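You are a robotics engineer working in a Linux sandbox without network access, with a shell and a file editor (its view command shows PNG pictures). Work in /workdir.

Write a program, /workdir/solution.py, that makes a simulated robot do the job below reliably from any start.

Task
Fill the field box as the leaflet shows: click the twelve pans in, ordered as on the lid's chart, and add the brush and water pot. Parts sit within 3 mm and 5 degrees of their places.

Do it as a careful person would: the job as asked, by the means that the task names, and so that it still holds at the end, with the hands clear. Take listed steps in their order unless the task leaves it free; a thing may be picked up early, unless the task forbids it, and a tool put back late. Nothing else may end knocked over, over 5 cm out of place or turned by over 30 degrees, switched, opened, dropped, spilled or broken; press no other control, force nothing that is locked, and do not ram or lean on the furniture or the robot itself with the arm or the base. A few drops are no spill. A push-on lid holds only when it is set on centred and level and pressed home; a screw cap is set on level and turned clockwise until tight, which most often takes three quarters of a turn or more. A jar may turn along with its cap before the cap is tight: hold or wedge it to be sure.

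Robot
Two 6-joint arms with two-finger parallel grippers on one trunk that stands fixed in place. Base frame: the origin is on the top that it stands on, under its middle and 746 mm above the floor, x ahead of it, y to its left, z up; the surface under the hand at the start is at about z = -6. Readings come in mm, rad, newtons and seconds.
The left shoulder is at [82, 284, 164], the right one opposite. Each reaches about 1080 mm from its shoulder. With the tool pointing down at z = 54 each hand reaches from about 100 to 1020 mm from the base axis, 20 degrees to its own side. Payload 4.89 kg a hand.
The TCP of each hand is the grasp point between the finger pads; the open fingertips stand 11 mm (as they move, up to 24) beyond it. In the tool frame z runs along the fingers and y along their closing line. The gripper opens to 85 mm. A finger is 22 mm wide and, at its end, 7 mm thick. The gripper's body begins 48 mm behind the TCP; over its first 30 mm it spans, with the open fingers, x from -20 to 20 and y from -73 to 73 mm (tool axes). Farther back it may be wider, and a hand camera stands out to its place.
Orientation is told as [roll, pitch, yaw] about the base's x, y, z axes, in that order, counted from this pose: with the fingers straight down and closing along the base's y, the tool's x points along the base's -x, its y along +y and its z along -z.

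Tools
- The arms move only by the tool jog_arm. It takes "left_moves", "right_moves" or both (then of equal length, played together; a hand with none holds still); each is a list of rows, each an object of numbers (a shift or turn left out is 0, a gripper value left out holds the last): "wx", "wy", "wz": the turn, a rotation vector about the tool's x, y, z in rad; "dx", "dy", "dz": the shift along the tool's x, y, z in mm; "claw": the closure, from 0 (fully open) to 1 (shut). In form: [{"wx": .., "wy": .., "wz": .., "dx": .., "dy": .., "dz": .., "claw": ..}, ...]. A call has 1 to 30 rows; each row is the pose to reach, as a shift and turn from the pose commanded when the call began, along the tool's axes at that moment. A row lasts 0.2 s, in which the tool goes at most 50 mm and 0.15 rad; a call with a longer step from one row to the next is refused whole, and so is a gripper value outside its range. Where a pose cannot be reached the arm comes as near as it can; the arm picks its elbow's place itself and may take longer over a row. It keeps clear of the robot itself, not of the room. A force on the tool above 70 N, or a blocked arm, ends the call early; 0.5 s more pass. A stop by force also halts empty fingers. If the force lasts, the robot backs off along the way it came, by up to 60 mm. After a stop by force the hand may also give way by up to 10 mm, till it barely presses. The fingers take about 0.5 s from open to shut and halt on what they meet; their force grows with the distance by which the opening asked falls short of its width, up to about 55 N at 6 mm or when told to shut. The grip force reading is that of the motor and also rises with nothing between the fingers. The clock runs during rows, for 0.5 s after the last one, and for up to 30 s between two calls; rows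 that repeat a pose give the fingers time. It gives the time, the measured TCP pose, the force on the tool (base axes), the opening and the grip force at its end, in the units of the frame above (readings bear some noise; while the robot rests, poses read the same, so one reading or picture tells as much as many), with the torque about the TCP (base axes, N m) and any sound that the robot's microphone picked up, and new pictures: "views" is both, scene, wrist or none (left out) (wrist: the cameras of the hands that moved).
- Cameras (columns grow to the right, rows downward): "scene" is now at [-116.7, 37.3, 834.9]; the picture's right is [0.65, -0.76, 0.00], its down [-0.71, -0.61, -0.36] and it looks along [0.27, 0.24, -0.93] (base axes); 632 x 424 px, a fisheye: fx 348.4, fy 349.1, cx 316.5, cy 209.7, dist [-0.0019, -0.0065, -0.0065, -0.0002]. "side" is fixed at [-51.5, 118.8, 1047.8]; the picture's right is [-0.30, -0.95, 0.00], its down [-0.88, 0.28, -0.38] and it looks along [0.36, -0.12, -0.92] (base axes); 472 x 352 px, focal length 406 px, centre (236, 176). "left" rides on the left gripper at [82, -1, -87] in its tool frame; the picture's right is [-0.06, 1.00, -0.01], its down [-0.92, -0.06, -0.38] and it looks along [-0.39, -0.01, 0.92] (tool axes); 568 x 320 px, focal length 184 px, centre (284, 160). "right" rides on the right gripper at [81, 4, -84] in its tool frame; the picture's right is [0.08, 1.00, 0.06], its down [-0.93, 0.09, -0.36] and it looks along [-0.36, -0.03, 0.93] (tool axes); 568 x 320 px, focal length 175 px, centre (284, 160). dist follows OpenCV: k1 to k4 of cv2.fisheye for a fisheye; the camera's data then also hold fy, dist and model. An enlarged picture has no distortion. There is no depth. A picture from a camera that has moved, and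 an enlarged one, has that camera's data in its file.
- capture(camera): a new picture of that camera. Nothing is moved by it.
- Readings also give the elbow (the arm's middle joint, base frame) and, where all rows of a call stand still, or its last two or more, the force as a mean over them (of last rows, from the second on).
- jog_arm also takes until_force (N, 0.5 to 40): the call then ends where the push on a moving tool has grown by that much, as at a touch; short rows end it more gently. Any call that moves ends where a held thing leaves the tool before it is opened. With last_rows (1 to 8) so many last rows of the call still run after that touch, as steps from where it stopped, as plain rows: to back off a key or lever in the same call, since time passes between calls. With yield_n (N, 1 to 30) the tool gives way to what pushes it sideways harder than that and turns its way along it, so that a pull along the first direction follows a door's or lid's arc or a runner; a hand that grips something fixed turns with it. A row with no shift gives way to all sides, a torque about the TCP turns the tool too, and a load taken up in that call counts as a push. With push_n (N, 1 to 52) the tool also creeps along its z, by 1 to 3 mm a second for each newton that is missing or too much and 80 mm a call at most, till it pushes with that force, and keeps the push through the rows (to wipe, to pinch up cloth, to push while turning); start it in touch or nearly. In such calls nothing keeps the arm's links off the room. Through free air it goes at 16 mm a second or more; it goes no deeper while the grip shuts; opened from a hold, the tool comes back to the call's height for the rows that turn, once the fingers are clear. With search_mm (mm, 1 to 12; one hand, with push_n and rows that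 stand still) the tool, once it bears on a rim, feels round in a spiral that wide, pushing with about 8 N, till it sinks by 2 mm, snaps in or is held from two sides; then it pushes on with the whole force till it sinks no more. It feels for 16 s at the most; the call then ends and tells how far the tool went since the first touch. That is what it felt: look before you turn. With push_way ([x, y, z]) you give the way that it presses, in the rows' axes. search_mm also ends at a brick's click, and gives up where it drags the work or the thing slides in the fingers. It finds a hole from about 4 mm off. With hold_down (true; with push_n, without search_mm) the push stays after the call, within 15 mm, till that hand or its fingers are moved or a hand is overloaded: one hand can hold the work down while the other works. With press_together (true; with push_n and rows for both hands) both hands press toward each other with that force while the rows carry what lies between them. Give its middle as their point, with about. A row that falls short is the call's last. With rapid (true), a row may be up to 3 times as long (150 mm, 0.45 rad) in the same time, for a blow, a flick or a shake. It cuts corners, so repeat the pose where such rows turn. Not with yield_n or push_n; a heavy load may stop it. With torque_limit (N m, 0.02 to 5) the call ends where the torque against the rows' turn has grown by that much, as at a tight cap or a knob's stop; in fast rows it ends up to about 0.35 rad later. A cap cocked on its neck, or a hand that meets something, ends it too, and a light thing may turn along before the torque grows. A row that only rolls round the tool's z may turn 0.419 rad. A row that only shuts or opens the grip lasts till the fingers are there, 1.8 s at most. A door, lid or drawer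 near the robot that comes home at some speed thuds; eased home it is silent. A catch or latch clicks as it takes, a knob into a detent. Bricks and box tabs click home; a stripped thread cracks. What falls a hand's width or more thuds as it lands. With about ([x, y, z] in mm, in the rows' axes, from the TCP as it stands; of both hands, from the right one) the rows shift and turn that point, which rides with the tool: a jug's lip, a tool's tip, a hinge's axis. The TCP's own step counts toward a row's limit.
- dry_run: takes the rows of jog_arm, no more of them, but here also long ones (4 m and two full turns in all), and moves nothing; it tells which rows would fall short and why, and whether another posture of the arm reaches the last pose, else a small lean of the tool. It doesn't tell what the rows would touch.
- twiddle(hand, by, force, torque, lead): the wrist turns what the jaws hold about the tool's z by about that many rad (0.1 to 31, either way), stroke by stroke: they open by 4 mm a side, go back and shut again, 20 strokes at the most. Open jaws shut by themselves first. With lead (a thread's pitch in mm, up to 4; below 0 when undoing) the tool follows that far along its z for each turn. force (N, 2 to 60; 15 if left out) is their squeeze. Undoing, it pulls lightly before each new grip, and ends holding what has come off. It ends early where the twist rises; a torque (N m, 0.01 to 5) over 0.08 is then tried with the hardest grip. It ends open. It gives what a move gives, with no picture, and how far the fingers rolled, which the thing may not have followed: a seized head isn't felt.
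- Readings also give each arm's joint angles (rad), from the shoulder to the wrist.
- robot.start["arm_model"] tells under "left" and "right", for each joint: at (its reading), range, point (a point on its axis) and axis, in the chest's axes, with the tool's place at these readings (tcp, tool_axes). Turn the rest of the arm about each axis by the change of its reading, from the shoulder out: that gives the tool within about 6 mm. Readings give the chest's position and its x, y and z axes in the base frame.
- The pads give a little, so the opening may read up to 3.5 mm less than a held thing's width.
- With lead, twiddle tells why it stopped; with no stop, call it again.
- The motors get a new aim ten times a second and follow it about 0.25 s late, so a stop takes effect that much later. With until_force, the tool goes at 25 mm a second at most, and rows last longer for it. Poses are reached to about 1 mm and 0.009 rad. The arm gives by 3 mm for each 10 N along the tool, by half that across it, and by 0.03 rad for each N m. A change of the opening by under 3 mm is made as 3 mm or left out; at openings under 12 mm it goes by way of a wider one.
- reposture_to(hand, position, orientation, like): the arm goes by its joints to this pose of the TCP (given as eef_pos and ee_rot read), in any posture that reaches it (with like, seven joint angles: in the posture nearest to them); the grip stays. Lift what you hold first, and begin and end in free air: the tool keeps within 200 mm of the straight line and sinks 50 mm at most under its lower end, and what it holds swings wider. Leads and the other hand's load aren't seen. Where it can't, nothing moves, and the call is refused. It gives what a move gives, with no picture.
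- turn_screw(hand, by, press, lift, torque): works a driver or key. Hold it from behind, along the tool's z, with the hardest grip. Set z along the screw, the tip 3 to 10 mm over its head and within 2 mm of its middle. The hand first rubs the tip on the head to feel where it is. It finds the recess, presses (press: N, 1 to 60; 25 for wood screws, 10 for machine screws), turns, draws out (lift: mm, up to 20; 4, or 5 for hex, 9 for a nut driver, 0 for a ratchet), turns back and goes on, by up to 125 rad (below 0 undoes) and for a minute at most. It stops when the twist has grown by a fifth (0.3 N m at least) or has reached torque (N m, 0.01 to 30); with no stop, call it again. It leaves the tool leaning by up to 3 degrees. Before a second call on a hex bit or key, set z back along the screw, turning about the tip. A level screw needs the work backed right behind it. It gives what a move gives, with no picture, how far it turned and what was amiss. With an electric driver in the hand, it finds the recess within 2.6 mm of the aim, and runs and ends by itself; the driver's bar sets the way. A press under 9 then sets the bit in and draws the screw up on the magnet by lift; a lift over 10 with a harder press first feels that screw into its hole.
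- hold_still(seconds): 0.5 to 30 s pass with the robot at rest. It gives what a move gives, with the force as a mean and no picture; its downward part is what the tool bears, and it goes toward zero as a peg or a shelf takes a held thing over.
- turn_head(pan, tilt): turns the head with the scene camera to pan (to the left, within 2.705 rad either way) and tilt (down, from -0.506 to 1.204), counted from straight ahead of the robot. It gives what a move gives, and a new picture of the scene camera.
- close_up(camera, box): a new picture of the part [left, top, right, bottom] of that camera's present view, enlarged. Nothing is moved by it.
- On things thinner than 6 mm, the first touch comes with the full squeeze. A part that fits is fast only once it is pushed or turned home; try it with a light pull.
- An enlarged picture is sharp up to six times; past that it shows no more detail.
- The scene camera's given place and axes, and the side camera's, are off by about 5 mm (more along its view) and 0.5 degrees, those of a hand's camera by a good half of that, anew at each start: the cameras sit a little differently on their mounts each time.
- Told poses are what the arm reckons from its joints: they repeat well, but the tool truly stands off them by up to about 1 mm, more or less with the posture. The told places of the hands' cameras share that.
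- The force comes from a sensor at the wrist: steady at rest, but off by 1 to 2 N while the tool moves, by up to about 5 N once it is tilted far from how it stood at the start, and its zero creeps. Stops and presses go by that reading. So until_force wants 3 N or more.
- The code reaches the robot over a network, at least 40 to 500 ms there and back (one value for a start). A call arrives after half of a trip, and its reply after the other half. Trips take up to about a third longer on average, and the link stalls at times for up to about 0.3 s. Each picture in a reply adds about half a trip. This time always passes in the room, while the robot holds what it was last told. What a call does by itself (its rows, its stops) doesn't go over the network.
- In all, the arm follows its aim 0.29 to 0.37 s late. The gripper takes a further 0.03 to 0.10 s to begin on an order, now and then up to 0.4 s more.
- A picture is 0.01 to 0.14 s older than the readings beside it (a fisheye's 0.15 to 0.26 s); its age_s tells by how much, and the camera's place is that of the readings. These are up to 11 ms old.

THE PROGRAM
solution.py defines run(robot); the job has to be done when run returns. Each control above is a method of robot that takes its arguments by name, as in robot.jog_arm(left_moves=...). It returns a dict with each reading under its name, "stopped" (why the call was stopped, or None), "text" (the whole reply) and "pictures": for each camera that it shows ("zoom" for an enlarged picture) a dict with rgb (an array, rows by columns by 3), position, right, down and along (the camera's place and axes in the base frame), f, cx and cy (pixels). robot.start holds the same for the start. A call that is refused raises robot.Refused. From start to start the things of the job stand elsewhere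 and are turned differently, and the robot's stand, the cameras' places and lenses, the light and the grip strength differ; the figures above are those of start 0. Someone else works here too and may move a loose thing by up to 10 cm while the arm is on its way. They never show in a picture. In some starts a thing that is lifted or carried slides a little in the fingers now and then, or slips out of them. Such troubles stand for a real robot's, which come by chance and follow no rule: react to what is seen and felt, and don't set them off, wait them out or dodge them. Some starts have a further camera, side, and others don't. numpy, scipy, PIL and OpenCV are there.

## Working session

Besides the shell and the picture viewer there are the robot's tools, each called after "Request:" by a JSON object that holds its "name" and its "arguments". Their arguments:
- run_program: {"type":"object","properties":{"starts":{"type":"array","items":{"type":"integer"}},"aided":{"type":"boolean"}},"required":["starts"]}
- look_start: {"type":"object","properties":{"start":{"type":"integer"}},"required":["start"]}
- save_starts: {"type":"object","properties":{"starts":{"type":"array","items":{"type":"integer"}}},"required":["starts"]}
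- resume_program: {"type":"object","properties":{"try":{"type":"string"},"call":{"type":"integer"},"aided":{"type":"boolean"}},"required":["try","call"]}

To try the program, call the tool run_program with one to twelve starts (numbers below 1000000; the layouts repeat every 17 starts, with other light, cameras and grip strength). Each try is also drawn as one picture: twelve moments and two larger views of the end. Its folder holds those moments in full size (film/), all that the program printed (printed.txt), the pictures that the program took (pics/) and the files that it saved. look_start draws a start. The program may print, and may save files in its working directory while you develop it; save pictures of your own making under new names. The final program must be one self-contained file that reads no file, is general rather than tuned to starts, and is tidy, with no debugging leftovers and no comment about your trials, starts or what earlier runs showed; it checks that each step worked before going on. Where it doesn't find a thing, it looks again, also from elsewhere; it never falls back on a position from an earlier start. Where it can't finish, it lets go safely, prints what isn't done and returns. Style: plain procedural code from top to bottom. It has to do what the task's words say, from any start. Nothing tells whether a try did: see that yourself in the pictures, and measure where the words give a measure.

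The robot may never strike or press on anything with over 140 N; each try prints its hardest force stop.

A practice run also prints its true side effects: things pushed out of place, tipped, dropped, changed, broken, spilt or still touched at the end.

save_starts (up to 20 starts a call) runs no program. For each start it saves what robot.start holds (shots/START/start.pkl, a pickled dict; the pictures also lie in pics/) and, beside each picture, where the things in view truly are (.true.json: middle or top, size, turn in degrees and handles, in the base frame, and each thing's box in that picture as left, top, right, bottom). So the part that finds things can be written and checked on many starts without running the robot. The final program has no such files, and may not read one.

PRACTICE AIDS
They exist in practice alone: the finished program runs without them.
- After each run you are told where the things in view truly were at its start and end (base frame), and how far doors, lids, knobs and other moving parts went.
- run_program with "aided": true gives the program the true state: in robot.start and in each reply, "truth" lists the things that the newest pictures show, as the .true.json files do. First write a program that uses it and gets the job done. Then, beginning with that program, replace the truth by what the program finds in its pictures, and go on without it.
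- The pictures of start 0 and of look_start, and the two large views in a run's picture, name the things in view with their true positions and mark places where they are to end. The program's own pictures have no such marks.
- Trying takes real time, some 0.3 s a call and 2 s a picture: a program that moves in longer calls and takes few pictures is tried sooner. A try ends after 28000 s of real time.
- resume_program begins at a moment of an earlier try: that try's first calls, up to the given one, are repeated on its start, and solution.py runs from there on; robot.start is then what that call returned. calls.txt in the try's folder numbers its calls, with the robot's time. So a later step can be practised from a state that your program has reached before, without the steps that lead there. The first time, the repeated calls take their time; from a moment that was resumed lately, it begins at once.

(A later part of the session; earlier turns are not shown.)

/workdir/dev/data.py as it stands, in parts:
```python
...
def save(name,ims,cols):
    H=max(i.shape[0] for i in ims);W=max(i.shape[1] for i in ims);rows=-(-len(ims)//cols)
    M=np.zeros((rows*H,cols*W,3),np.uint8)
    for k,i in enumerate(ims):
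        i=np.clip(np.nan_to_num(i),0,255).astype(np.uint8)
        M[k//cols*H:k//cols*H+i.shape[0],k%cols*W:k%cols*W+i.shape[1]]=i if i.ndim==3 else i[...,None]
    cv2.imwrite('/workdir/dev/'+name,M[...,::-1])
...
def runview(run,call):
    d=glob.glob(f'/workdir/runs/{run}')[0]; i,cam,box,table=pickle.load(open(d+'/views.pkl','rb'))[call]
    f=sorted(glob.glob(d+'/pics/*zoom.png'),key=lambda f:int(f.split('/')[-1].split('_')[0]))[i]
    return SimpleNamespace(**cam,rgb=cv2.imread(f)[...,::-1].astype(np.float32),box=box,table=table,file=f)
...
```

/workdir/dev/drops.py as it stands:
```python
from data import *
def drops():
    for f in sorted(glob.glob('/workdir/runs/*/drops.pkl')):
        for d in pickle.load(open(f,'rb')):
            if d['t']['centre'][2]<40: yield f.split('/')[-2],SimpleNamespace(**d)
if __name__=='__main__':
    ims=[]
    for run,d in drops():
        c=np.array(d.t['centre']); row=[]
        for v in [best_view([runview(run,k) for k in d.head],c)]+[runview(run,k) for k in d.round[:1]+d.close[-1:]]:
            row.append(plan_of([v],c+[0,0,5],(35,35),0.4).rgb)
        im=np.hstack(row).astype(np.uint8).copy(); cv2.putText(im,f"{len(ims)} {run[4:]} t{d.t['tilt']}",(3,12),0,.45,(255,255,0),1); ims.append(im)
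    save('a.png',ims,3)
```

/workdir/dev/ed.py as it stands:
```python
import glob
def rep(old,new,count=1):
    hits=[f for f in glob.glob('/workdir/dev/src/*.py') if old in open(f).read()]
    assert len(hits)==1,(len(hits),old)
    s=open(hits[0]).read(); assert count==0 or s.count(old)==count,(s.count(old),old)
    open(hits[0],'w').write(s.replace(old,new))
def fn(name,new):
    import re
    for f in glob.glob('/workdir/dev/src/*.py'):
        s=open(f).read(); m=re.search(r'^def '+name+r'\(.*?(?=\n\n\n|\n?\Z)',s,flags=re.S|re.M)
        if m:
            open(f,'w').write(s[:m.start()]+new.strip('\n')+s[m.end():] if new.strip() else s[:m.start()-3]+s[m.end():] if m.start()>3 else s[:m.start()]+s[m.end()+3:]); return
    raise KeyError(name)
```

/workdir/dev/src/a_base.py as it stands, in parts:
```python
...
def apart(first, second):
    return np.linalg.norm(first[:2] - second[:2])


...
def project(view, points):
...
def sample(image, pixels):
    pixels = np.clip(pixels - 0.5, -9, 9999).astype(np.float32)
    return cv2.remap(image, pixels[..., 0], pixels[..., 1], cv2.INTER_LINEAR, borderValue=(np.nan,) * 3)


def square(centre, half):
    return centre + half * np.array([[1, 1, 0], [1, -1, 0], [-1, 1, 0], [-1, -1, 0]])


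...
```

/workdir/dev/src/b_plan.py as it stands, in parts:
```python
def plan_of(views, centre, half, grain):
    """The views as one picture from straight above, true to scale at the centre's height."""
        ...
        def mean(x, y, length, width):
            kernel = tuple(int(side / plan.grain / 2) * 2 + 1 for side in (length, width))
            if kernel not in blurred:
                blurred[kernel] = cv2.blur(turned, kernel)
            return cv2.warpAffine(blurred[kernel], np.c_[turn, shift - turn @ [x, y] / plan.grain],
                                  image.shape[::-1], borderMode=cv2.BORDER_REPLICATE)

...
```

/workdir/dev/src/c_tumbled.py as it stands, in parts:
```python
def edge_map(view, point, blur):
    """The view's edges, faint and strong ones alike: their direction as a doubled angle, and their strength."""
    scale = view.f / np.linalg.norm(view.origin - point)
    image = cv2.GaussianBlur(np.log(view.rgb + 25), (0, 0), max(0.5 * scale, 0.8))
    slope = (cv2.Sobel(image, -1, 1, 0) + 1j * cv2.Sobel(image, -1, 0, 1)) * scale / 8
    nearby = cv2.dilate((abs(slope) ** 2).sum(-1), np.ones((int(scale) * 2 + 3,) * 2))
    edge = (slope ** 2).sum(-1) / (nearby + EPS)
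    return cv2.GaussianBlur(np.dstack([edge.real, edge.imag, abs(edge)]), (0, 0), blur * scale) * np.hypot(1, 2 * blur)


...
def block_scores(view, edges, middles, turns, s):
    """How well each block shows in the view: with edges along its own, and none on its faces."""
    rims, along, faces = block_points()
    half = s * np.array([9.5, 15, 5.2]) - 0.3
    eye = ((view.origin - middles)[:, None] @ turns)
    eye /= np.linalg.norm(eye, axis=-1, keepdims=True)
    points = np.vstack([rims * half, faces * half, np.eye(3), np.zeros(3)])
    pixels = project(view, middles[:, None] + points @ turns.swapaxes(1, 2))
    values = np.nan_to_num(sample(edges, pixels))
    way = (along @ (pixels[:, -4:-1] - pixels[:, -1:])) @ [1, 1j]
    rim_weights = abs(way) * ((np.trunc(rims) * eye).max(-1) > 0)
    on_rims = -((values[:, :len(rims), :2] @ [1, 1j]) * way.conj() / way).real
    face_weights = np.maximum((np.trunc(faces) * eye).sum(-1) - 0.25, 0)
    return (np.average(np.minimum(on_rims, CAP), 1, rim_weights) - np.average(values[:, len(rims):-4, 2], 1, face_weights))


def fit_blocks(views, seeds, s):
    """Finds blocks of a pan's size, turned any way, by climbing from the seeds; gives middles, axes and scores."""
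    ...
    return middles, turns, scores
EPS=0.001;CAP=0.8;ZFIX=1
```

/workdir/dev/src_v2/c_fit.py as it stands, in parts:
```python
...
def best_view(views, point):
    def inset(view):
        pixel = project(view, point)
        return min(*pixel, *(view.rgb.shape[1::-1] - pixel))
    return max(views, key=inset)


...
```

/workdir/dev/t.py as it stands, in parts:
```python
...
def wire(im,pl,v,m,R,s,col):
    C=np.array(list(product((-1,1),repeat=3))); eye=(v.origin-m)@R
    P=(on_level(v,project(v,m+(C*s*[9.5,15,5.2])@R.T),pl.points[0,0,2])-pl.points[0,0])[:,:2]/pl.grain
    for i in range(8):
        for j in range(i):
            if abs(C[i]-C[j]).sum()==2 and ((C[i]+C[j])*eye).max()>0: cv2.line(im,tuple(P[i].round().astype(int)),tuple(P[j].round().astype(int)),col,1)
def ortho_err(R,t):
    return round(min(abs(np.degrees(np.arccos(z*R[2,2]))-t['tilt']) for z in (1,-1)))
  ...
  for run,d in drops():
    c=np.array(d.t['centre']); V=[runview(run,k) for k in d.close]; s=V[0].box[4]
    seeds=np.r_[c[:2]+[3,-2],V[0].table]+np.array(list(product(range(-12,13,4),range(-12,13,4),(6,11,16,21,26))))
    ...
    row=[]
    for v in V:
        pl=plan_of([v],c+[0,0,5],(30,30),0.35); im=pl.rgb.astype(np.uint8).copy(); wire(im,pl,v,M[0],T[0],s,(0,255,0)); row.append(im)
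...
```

View /workdir/dev/a.png

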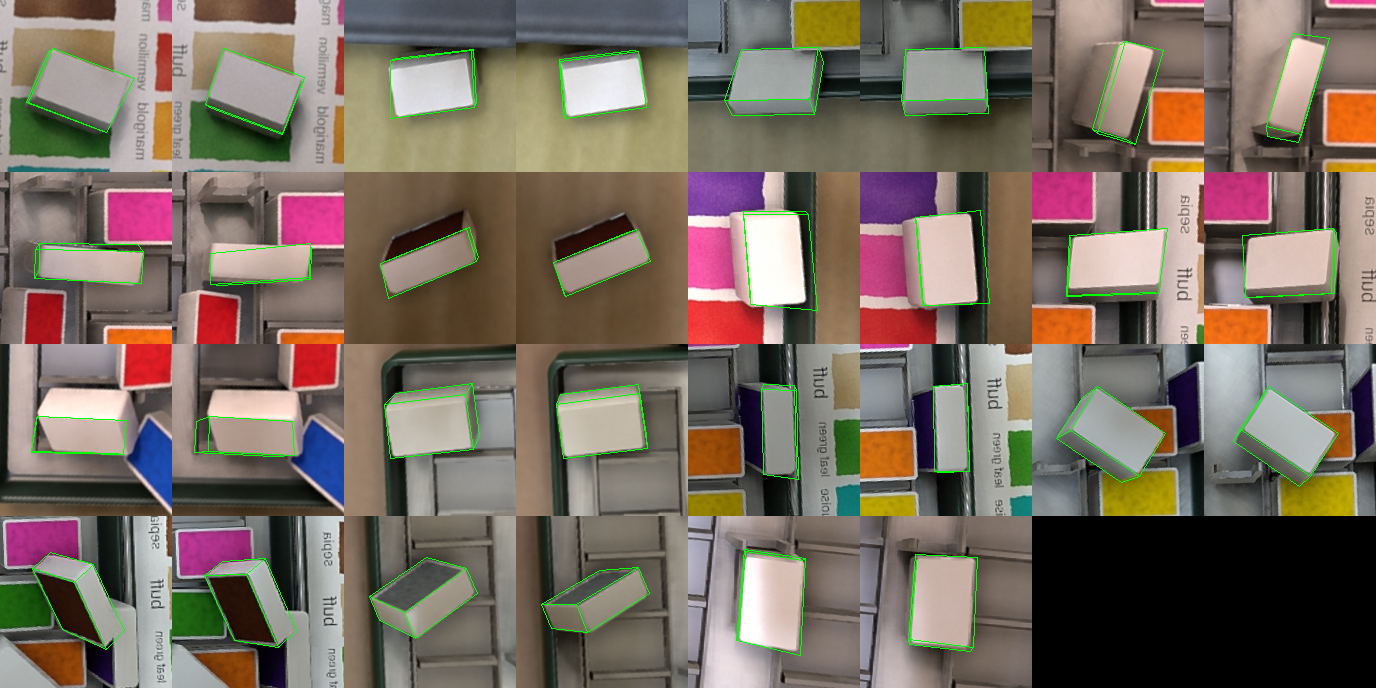

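```bash
cd /workdir/dev; python3 - <<'E'
from ed import *
rep("rim_weights = abs(way) * ((np.trunc(rims) * eye).max(-1) > 0)","rim_weights = np.clip((np.trunc(rims) * eye).max(-1) / 0.2 - 0.3, 0, 1) * np.sqrt(1 - eye[:, 0] ** 2 @ along.T)")
rep("    return (np.average(np.minimum(on_rims, CAP), 1, rim_weights) - np.average(","    return ((np.clip(on_rims, LOW, CAP) * rim_weights).sum(1) / 25 - PEN * np.average(")
rep("EPS=0.001;CAP=0.8;ZFIX=1","EPS=0.0005;CAP=0.8;ZFIX=1;LOW=-0.2;PEN=1")
E
sed -i 's/V=\[runview(run,k) for k in d.close\]; /V=[runview(run,k) for k in d.close+d.round[:int(sys.argv[1])]]; V=[v for v in V if np.isfinite(sample(v.rgb,project(v,square(c,15))[None])).all()]; /; s/    for v in V:$/    for v in V[1:2]+V[-1:]:/' t.py; python3 t.py 0 | cut -d' ' -f1,3- > o1; python3 t.py 2 | cut -d' ' -f3- > o2; paste o1 o2
```

```text
0 2 180 [-1.  -0.2 -2.1] 3 0.42 0.35 2.0	4 180 [-1.2  0.2 -1.6] 6 0.37 0.27 3.5
1 2 180 [ 0.7 -0.3  0.7] 10 0.4 0.4 2.0	2 180 [ 0.7 -0.3  0.7] 10 0.4 0.4 1.9
2 2 133 [-0.5  1.2 -1.1] 7 0.4 0.39 2.0	4 133 [-0.3  0.5 -0.3] 4 0.39 0.2 3.6
3 2 90 [3.9 2.6 0.9] 84 0.15 0.14 2.0	4 90 [0.5 1.4 1. ] 9 0.2 0.17 3.6
4 2 82 [ 18.2 -13.    1.4] 64 0.19 0.17 1.9	4 82 [ 24.9 -15.8  -4.7] 62 0.22 0.11 3.7
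5 2 90 [-0.2 -1.   1.3] 4 0.38 0.33 2.0	3 90 [ 0.  -3.3  5.7] 5 0.3 0.28 2.8
6 2 180 [ 2.9  0.5 -0.1] 14 0.44 0.39 2.0	3 180 [0.1 0.6 0.4] 1 0.43 0.33 2.9
7 2 160 [ 0.8 -0.6  1.1] 8 0.36 0.33 2.0	4 160 [ 0.7  1.2 -0.2] 4 0.42 0.34 4.1
8 2 151 [-0.9  2.9 -8.3] 19 0.32 0.27 2.1	4 151 [-0.3 -0.   0.1] 2 0.38 0.34 4.2
9 2 175 [-0.2 -1.6  0.9] 1 0.42 0.31 2.0	3 175 [-0.7 -0.4 -1.5] 1 0.42 0.28 3.3
10 2 90 [-0.7 -0.6  1.6] 5 0.35 0.34 2.1	4 90 [1.2 0.1 1.6] 14 0.29 0.28 4.1
11 2 180 [-1.2  1.2  1.7] 6 0.41 0.33 2.0	4 180 [-0.3  0.4 -0.5] 4 0.42 0.19 3.9
12 2 69 [-0.5  0.  -0.6] 4 0.46 0.4 2.0	4 69 [-0.4  0.2 -0.5] 5 0.43 0.24 3.8
13 2 83 [ 0.3 -0.3 -1. ] 3 0.34 0.18 2.0	4 83 [-0.3 -0.8 -0.9] 0 0.24 0.13 3.8
14 2 164 [ 1.5  1.  -1.1] 12 0.34 0.33 1.9	3 164 [-0.   0.   0.6] 1 0.32 0.26 2.9
```

View /workdir/dev/a.png

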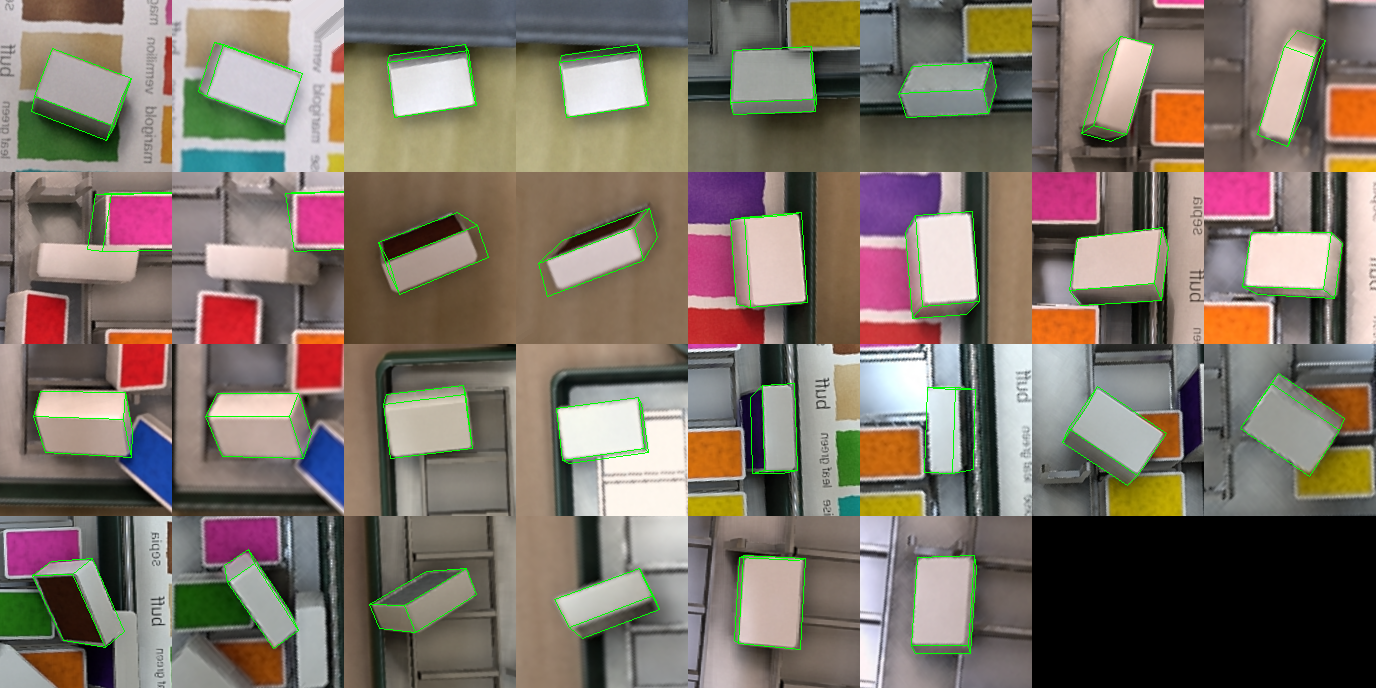

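```bash
cd /workdir/dev; python3 - <<'E'
from ed import *
rep("""    edge = (slope ** 2).sum(-1) / (nearby + EPS)
    return cv2.GaussianBlur(np.dstack([edge.real, edge.imag, abs(edge)]), (0, 0), blur * scale) * np.hypot(1, 2 * blur)""",
"""    edge = (slope ** 2).sum(-1)
    layers = np.dstack([edge.real, edge.imag, abs(edge)]) / (nearby[..., None] + [EPS, EPS, EPS2])
    return cv2.GaussianBlur(layers.astype(np.float32), (0, 0), blur * scale) * float(np.hypot(1, 2 * blur))""")
rep("5.2]) - 0.3","5.2]) - INSET")
rep("max(0.5 * scale, 0.8)","max(SIG * scale, 0.8)")
rep("PEN=1","PEN=1;EPS2=0.003;INSET=0.3;SIG=0.5")
E
cat > t2.py <<'E'
import os; os.environ['OMP_NUM_THREADS']='1'; os.environ['OPENBLAS_NUM_THREADS']='1'
from t import *
import data
cv2.setNumThreads(1)
S0=[]
for run,d in drops():
    c=np.array(d.t['centre']); V=[runview(run,k) for k in d.close+d.round]; V=[v for v in V if np.isfinite(sample(v.rgb,project(v,square(c,15))[None])).all()]
    S0.append((c,V,d.t))
base={k:getattr(data,k) for k in 'EPS CAP LOW PEN EPS2 INSET SIG'.split()}
for arg in sys.argv[1:]:
    vars(data).update(base); exec(arg,vars(data)); out=[]
    for c,V,t in S0:
        seeds=np.r_[c[:2]+[2,-1],V[0].table]+np.array(list(product(range(-8,9,4),range(-8,9,4),(6,11,16,21,26))))
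        M,T,S=fit_blocks(V,seeds,V[0].box[4]); k=np.argmax(np.linalg.norm(M-c,axis=1)<15)
        out.append((np.linalg.norm(M[k]-c),ortho_err(T[k],t),S[k]))
    o=np.array(out); print(arg,o.mean(0).round(2),o[:,2].min().round(2),' '.join(f'{a:.0f}/{b:.0f}' for a,b,_ in o),flush=True)
E
python3 t2.py pass EPS=.0002 EPS=.0015 INSET=0 INSET=.6 PEN=.5 > o1 & python3 t2.py PEN=2 CAP=.5 LOW=0 EPS2=.01 SIG=.3 LOW=-.6 > o2; wait; cat o1 o2
```

```text
pass [1.61 7.47 0.4 ] 0.22 1/9 5/45 1/5 2/8 1/0 3/4 1/3 2/5 2/1 1/1 3/15 1/4 1/4 0/3 0/5
EPS=.0002 [1.36 4.4  0.41] 0.22 2/3 1/10 1/3 1/8 2/4 3/4 1/8 2/0 1/2 1/5 0/3 1/5 1/4 1/1 0/6
EPS=.0015 [1.7 7.2 0.4] 0.23 1/7 5/46 1/2 2/9 2/2 4/5 2/9 2/6 1/3 1/1 2/4 1/5 1/4 1/1 0/4
INSET=0 [2.34 7.8  0.43] 0.28 3/11 4/45 1/3 2/9 1/1 11/4 1/11 2/2 3/2 2/3 2/5 1/6 1/4 2/0 1/11
INSET=.6 [2.16 7.67 0.35] 0.15 1/1 5/54 1/3 2/9 2/7 11/4 1/3 1/3 1/0 1/5 2/16 0/2 1/3 1/2 2/3
PEN=.5 [2.01 6.4  0.44] 0.27 2/5 5/46 1/3 2/9 2/4 9/5 1/2 2/7 1/2 2/1 1/4 1/4 1/3 1/1 1/0
PEN=2 [1.73 8.47 0.34] 0.12 3/9 5/45 1/4 2/10 1/2 4/5 3/13 2/6 1/3 1/3 2/13 1/4 1/5 1/2 0/3
CAP=.5 [2.01 6.8  0.29] 0.16 2/10 4/45 1/3 1/7 2/1 11/6 1/8 2/5 0/3 1/1 3/3 1/5 1/3 1/1 1/1
LOW=0 [1.9  4.   0.41] 0.21 1/6 2/11 1/3 2/9 1/4 11/6 2/3 2/0 1/2 1/0 1/4 1/4 1/2 1/2 0/4
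EPS2=.01 [1.6  4.33 0.44] 0.29 2/4 1/10 1/1 2/10 2/3 8/6 2/7 2/2 0/3 1/3 1/4 1/4 1/4 1/3 0/1
SIG=.3 [2.13 7.33 0.37] 0.2 2/10 6/46 1/6 2/8 1/1 7/5 1/5 1/2 2/1 1/1 3/4 1/5 1/6 1/3 2/7
LOW=-.6 [1.52 5.   0.41] 0.23 1/6 1/11 1/5 2/10 2/3 7/6 1/9 2/5 1/3 1/1 2/4 1/4 1/5 1/2 0/1
```

```bash
cd /workdir/dev; cat > src/c_tumbled.py <<'E'


def edge_map(view, point, blur):
    """The view's edges: their direction as a doubled angle, faint and strong ones alike, and their strength."""
    scale = view.f / np.linalg.norm(view.origin - point)
    image = cv2.GaussianBlur(np.log(view.rgb + 25), (0, 0), max(0.5 * scale, 0.7))
    slope = (cv2.Sobel(image, -1, 1, 0) + 1j * cv2.Sobel(image, -1, 0, 1)) * scale / 8
    edge = (slope ** 2).sum(-1)
    nearby = cv2.dilate(abs(edge), np.ones((int(scale) * 2 + 3,) * 2))
    layers = np.dstack([edge.real, edge.imag, abs(edge)]) / (nearby[..., None] + [0.0003, 0.0003, 0.01])
    return cv2.GaussianBlur(layers * np.hypot(1, 2 * blur), (0, 0), blur * scale).astype(np.float32)


def block_scores(view, edges, middles, turns, half):
    """How well each block shows in the view: with edges along its own, and none on its faces."""
    grid = np.array(list(product((-1, -0.6, 0, 0.6, 1), (-1, -0.76, -0.38, 0, 0.38, 0.76, 1), (-1, -0.35, 0.35, 1))))
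    rims, faces = (grid[(abs(grid) == 1).sum(1) == count] for count in (2, 1))
    along = 1.0 * (abs(rims) < 1)
    eye = (view.origin - middles)[:, None] @ turns
    eye /= np.linalg.norm(eye, axis=-1, keepdims=True)
    points = np.vstack([rims * half, faces * half, np.eye(3), np.zeros(3)])
    pixels = project(view, middles[:, None] + points @ turns.swapaxes(1, 2))
    values = np.nan_to_num(sample(edges, pixels))
    way = along @ (pixels[:, -4:-1] - pixels[:, -1:]) @ [1, 1j]
    on_rims = -(values[:, :len(rims), :2] @ [1, 1j] * way.conj() / way).real
    rim_weights = np.clip((np.trunc(rims) * eye).max(-1) / 0.2 - 0.3, 0, 1) * np.sqrt(1 - eye[:, 0] ** 2 @ along.T)
    face_weights = np.maximum(eye[:, 0] @ np.trunc(faces).T - 0.25, 0)
    return (on_rims * rim_weights).sum(1) / 25 - np.average(values[:, len(rims):-4, 2], 1, face_weights)


def fit_blocks(views, seeds, floor, s):
    """Finds blocks of a pan's size, turned any way, by climbing from the seeds; gives middles, axes and scores."""
    half = s * np.array([9.2, 14.7, 4.9])
    random = np.random.default_rng(0)
    middles = np.repeat(seeds, 100, 0) + random.normal(0, 1, (len(seeds) * 100, 3))
    lying = random.choice([[0, 0], [0, 90], [90, 0]], len(middles), p=[0.5, 0.4, 0.1])
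    turns = (Rotation.from_euler('xyz', random.normal(0, [0.25, 0.25, 9], middles.shape)).as_matrix()
             @ Rotation.from_euler('xy', lying, degrees=True).as_matrix())

    def rate(middles, turns):
        seen = np.mean([block_scores(view, edges, middles, turns, half) for view, edges in zip(views, maps)], 0)
        foot = middles[:, 2] - abs(turns[:, 2]) @ half - floor
        return seen - 0.1 * np.sort(abs(turns[:, 2]))[:, 1] - np.maximum(0.003 * foot, -0.03 * (foot + 1))

    for blur, keep, rounds in ((1.5, 1500, 0), (1.2, 600, 25), (0.6, 300, 40), (0.3, 300, 60)):
        maps = [edge_map(view, seeds.mean(0), blur) for view in views]
        scores = np.concatenate([rate(middles[i:i + 3000], turns[i:i + 3000]) for i in range(0, len(middles), 3000)])
        for _ in range(rounds):
            steps = random.normal(0, blur, (len(middles), 6)) * random.uniform(0.2, 1.5, (len(middles), 1))
            shifted, turned = middles + steps[:, :3], Rotation.from_rotvec(steps[:, 3:] / 8).as_matrix() @ turns
            new = rate(shifted, turned)
            better = new > scores
            middles[better], turns[better], scores[better] = shifted[better], turned[better], new[better]
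        order = np.argsort(-scores)
        cells = np.c_[middles[order, :2] / 8, 1.4 * abs(turns[order]).reshape(-1, 9)].round()
        order = order[np.sort(np.unique(cells, axis=0, return_index=True)[1])][:keep]
        middles, turns, scores = middles[order], turns[order], scores[order]
    return middles, turns, scores
E
cat > t3.py <<'E'
import os; os.environ['OMP_NUM_THREADS']='1'; os.environ['OPENBLAS_NUM_THREADS']='1'
from t import *
ims=[]
for i,(run,d) in enumerate(drops()):
    if i%2!=int(sys.argv[1]): continue
    c=np.array(d.t['centre']); v=best_view([runview(run,k) for k in d.head],c); s=v.box[4]
    pl=plan_of([v],np.r_[c[:2],v.table+14],(150,150),3.0); sh=pl.rgb/d.chart['scene'][1]
    seeds=pl.points[pl.seen&(sh.min(-1)>0.7)&(sh.max(-1)<1.15*sh.min(-1))]
    oth=np.array([t['centre'] for n,t in d.T.items() if n.endswith('pan') and n!=d.t['name']])[:,:2]
    seeds=seeds[(cdist(seeds[:,:2],oth).min(1)>8)&(seeds[:,0]<520)]
    t0=time.time(); M,T,S=fit_blocks([v],seeds,v.table,s); K=[]
    for k in range(len(S)):
        if all(apart(M[k],M[j])>12 for j in K) and cdist(M[k:k+1,:2],oth).min()>8: K.append(k)
    print(i,d.t['tilt'],len(seeds),round(time.time()-t0),' '.join((f'*{apart(M[k],c):.0f}/{ortho_err(T[k],d.t)}*' if apart(M[k],c)<10 else '')+f'{S[k]:.2f}' for k in K[:7]),flush=True)
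    pl=plan_of([v],np.r_[c[:2],v.table+14],(120,120),0.7); im=pl.rgb.astype(np.uint8).copy()
    for n,k in enumerate(K[:5]): wire(im,pl,v,M[k],T[k],s,(0,255,0) if n==0 else (255,0,0))
    ims.append(im)
save('ab'[int(sys.argv[1])]+'.png',ims,4)
E
python3 t3.py 0 > o1 & python3 t3.py 1 > o2; wait; cat o1 o2
```

```text
0 180 1572 3 *1/13*0.54 0.38 0.38 0.37 0.35 0.34 0.33
2 133 749 2 0.54 *1/2*0.51 0.48 0.48 0.47 0.44 0.37
4 82 1031 2 0.41 0.38 0.35 *3/3*0.35 0.34 0.31 0.30
6 180 910 2 *1/21*0.46 0.37 0.33 0.32 0.32 0.29 0.29
8 151 510 1 *4/4*0.60 0.44 0.42 0.41 0.40 0.36 0.36
10 90 1182 2 *3/16*0.44 0.42 0.39 0.37 0.37 0.35 0.31
12 69 1145 2 *8/6*0.46 0.41 0.37 0.33 0.31 0.30 0.30
14 164 1249 2 *1/0*0.58 0.41 0.36 0.34 0.34 0.33 0.32
1 180 859 2 *1/87*0.53 0.43 0.37 0.36 0.35 0.34 0.33
3 90 1163 2 *3/1*0.49 0.42 0.39 0.38 0.37 0.34 0.34
5 90 110 1 *3/1*0.51 0.40 0.39 0.35 0.26 0.24 0.22
7 160 1199 2 *2/7*0.49 0.41 0.36 0.35 0.34 0.33 0.33
9 175 509 1 *2/8*0.63 0.47 0.40 0.35 0.35 0.35 0.31
11 180 1111 2 *5/6*0.57 0.42 0.37 0.34 0.34 0.32 0.31
13 83 463 1 *2/3*0.54 0.38 0.32 0.32 0.31 0.31 0.31
```

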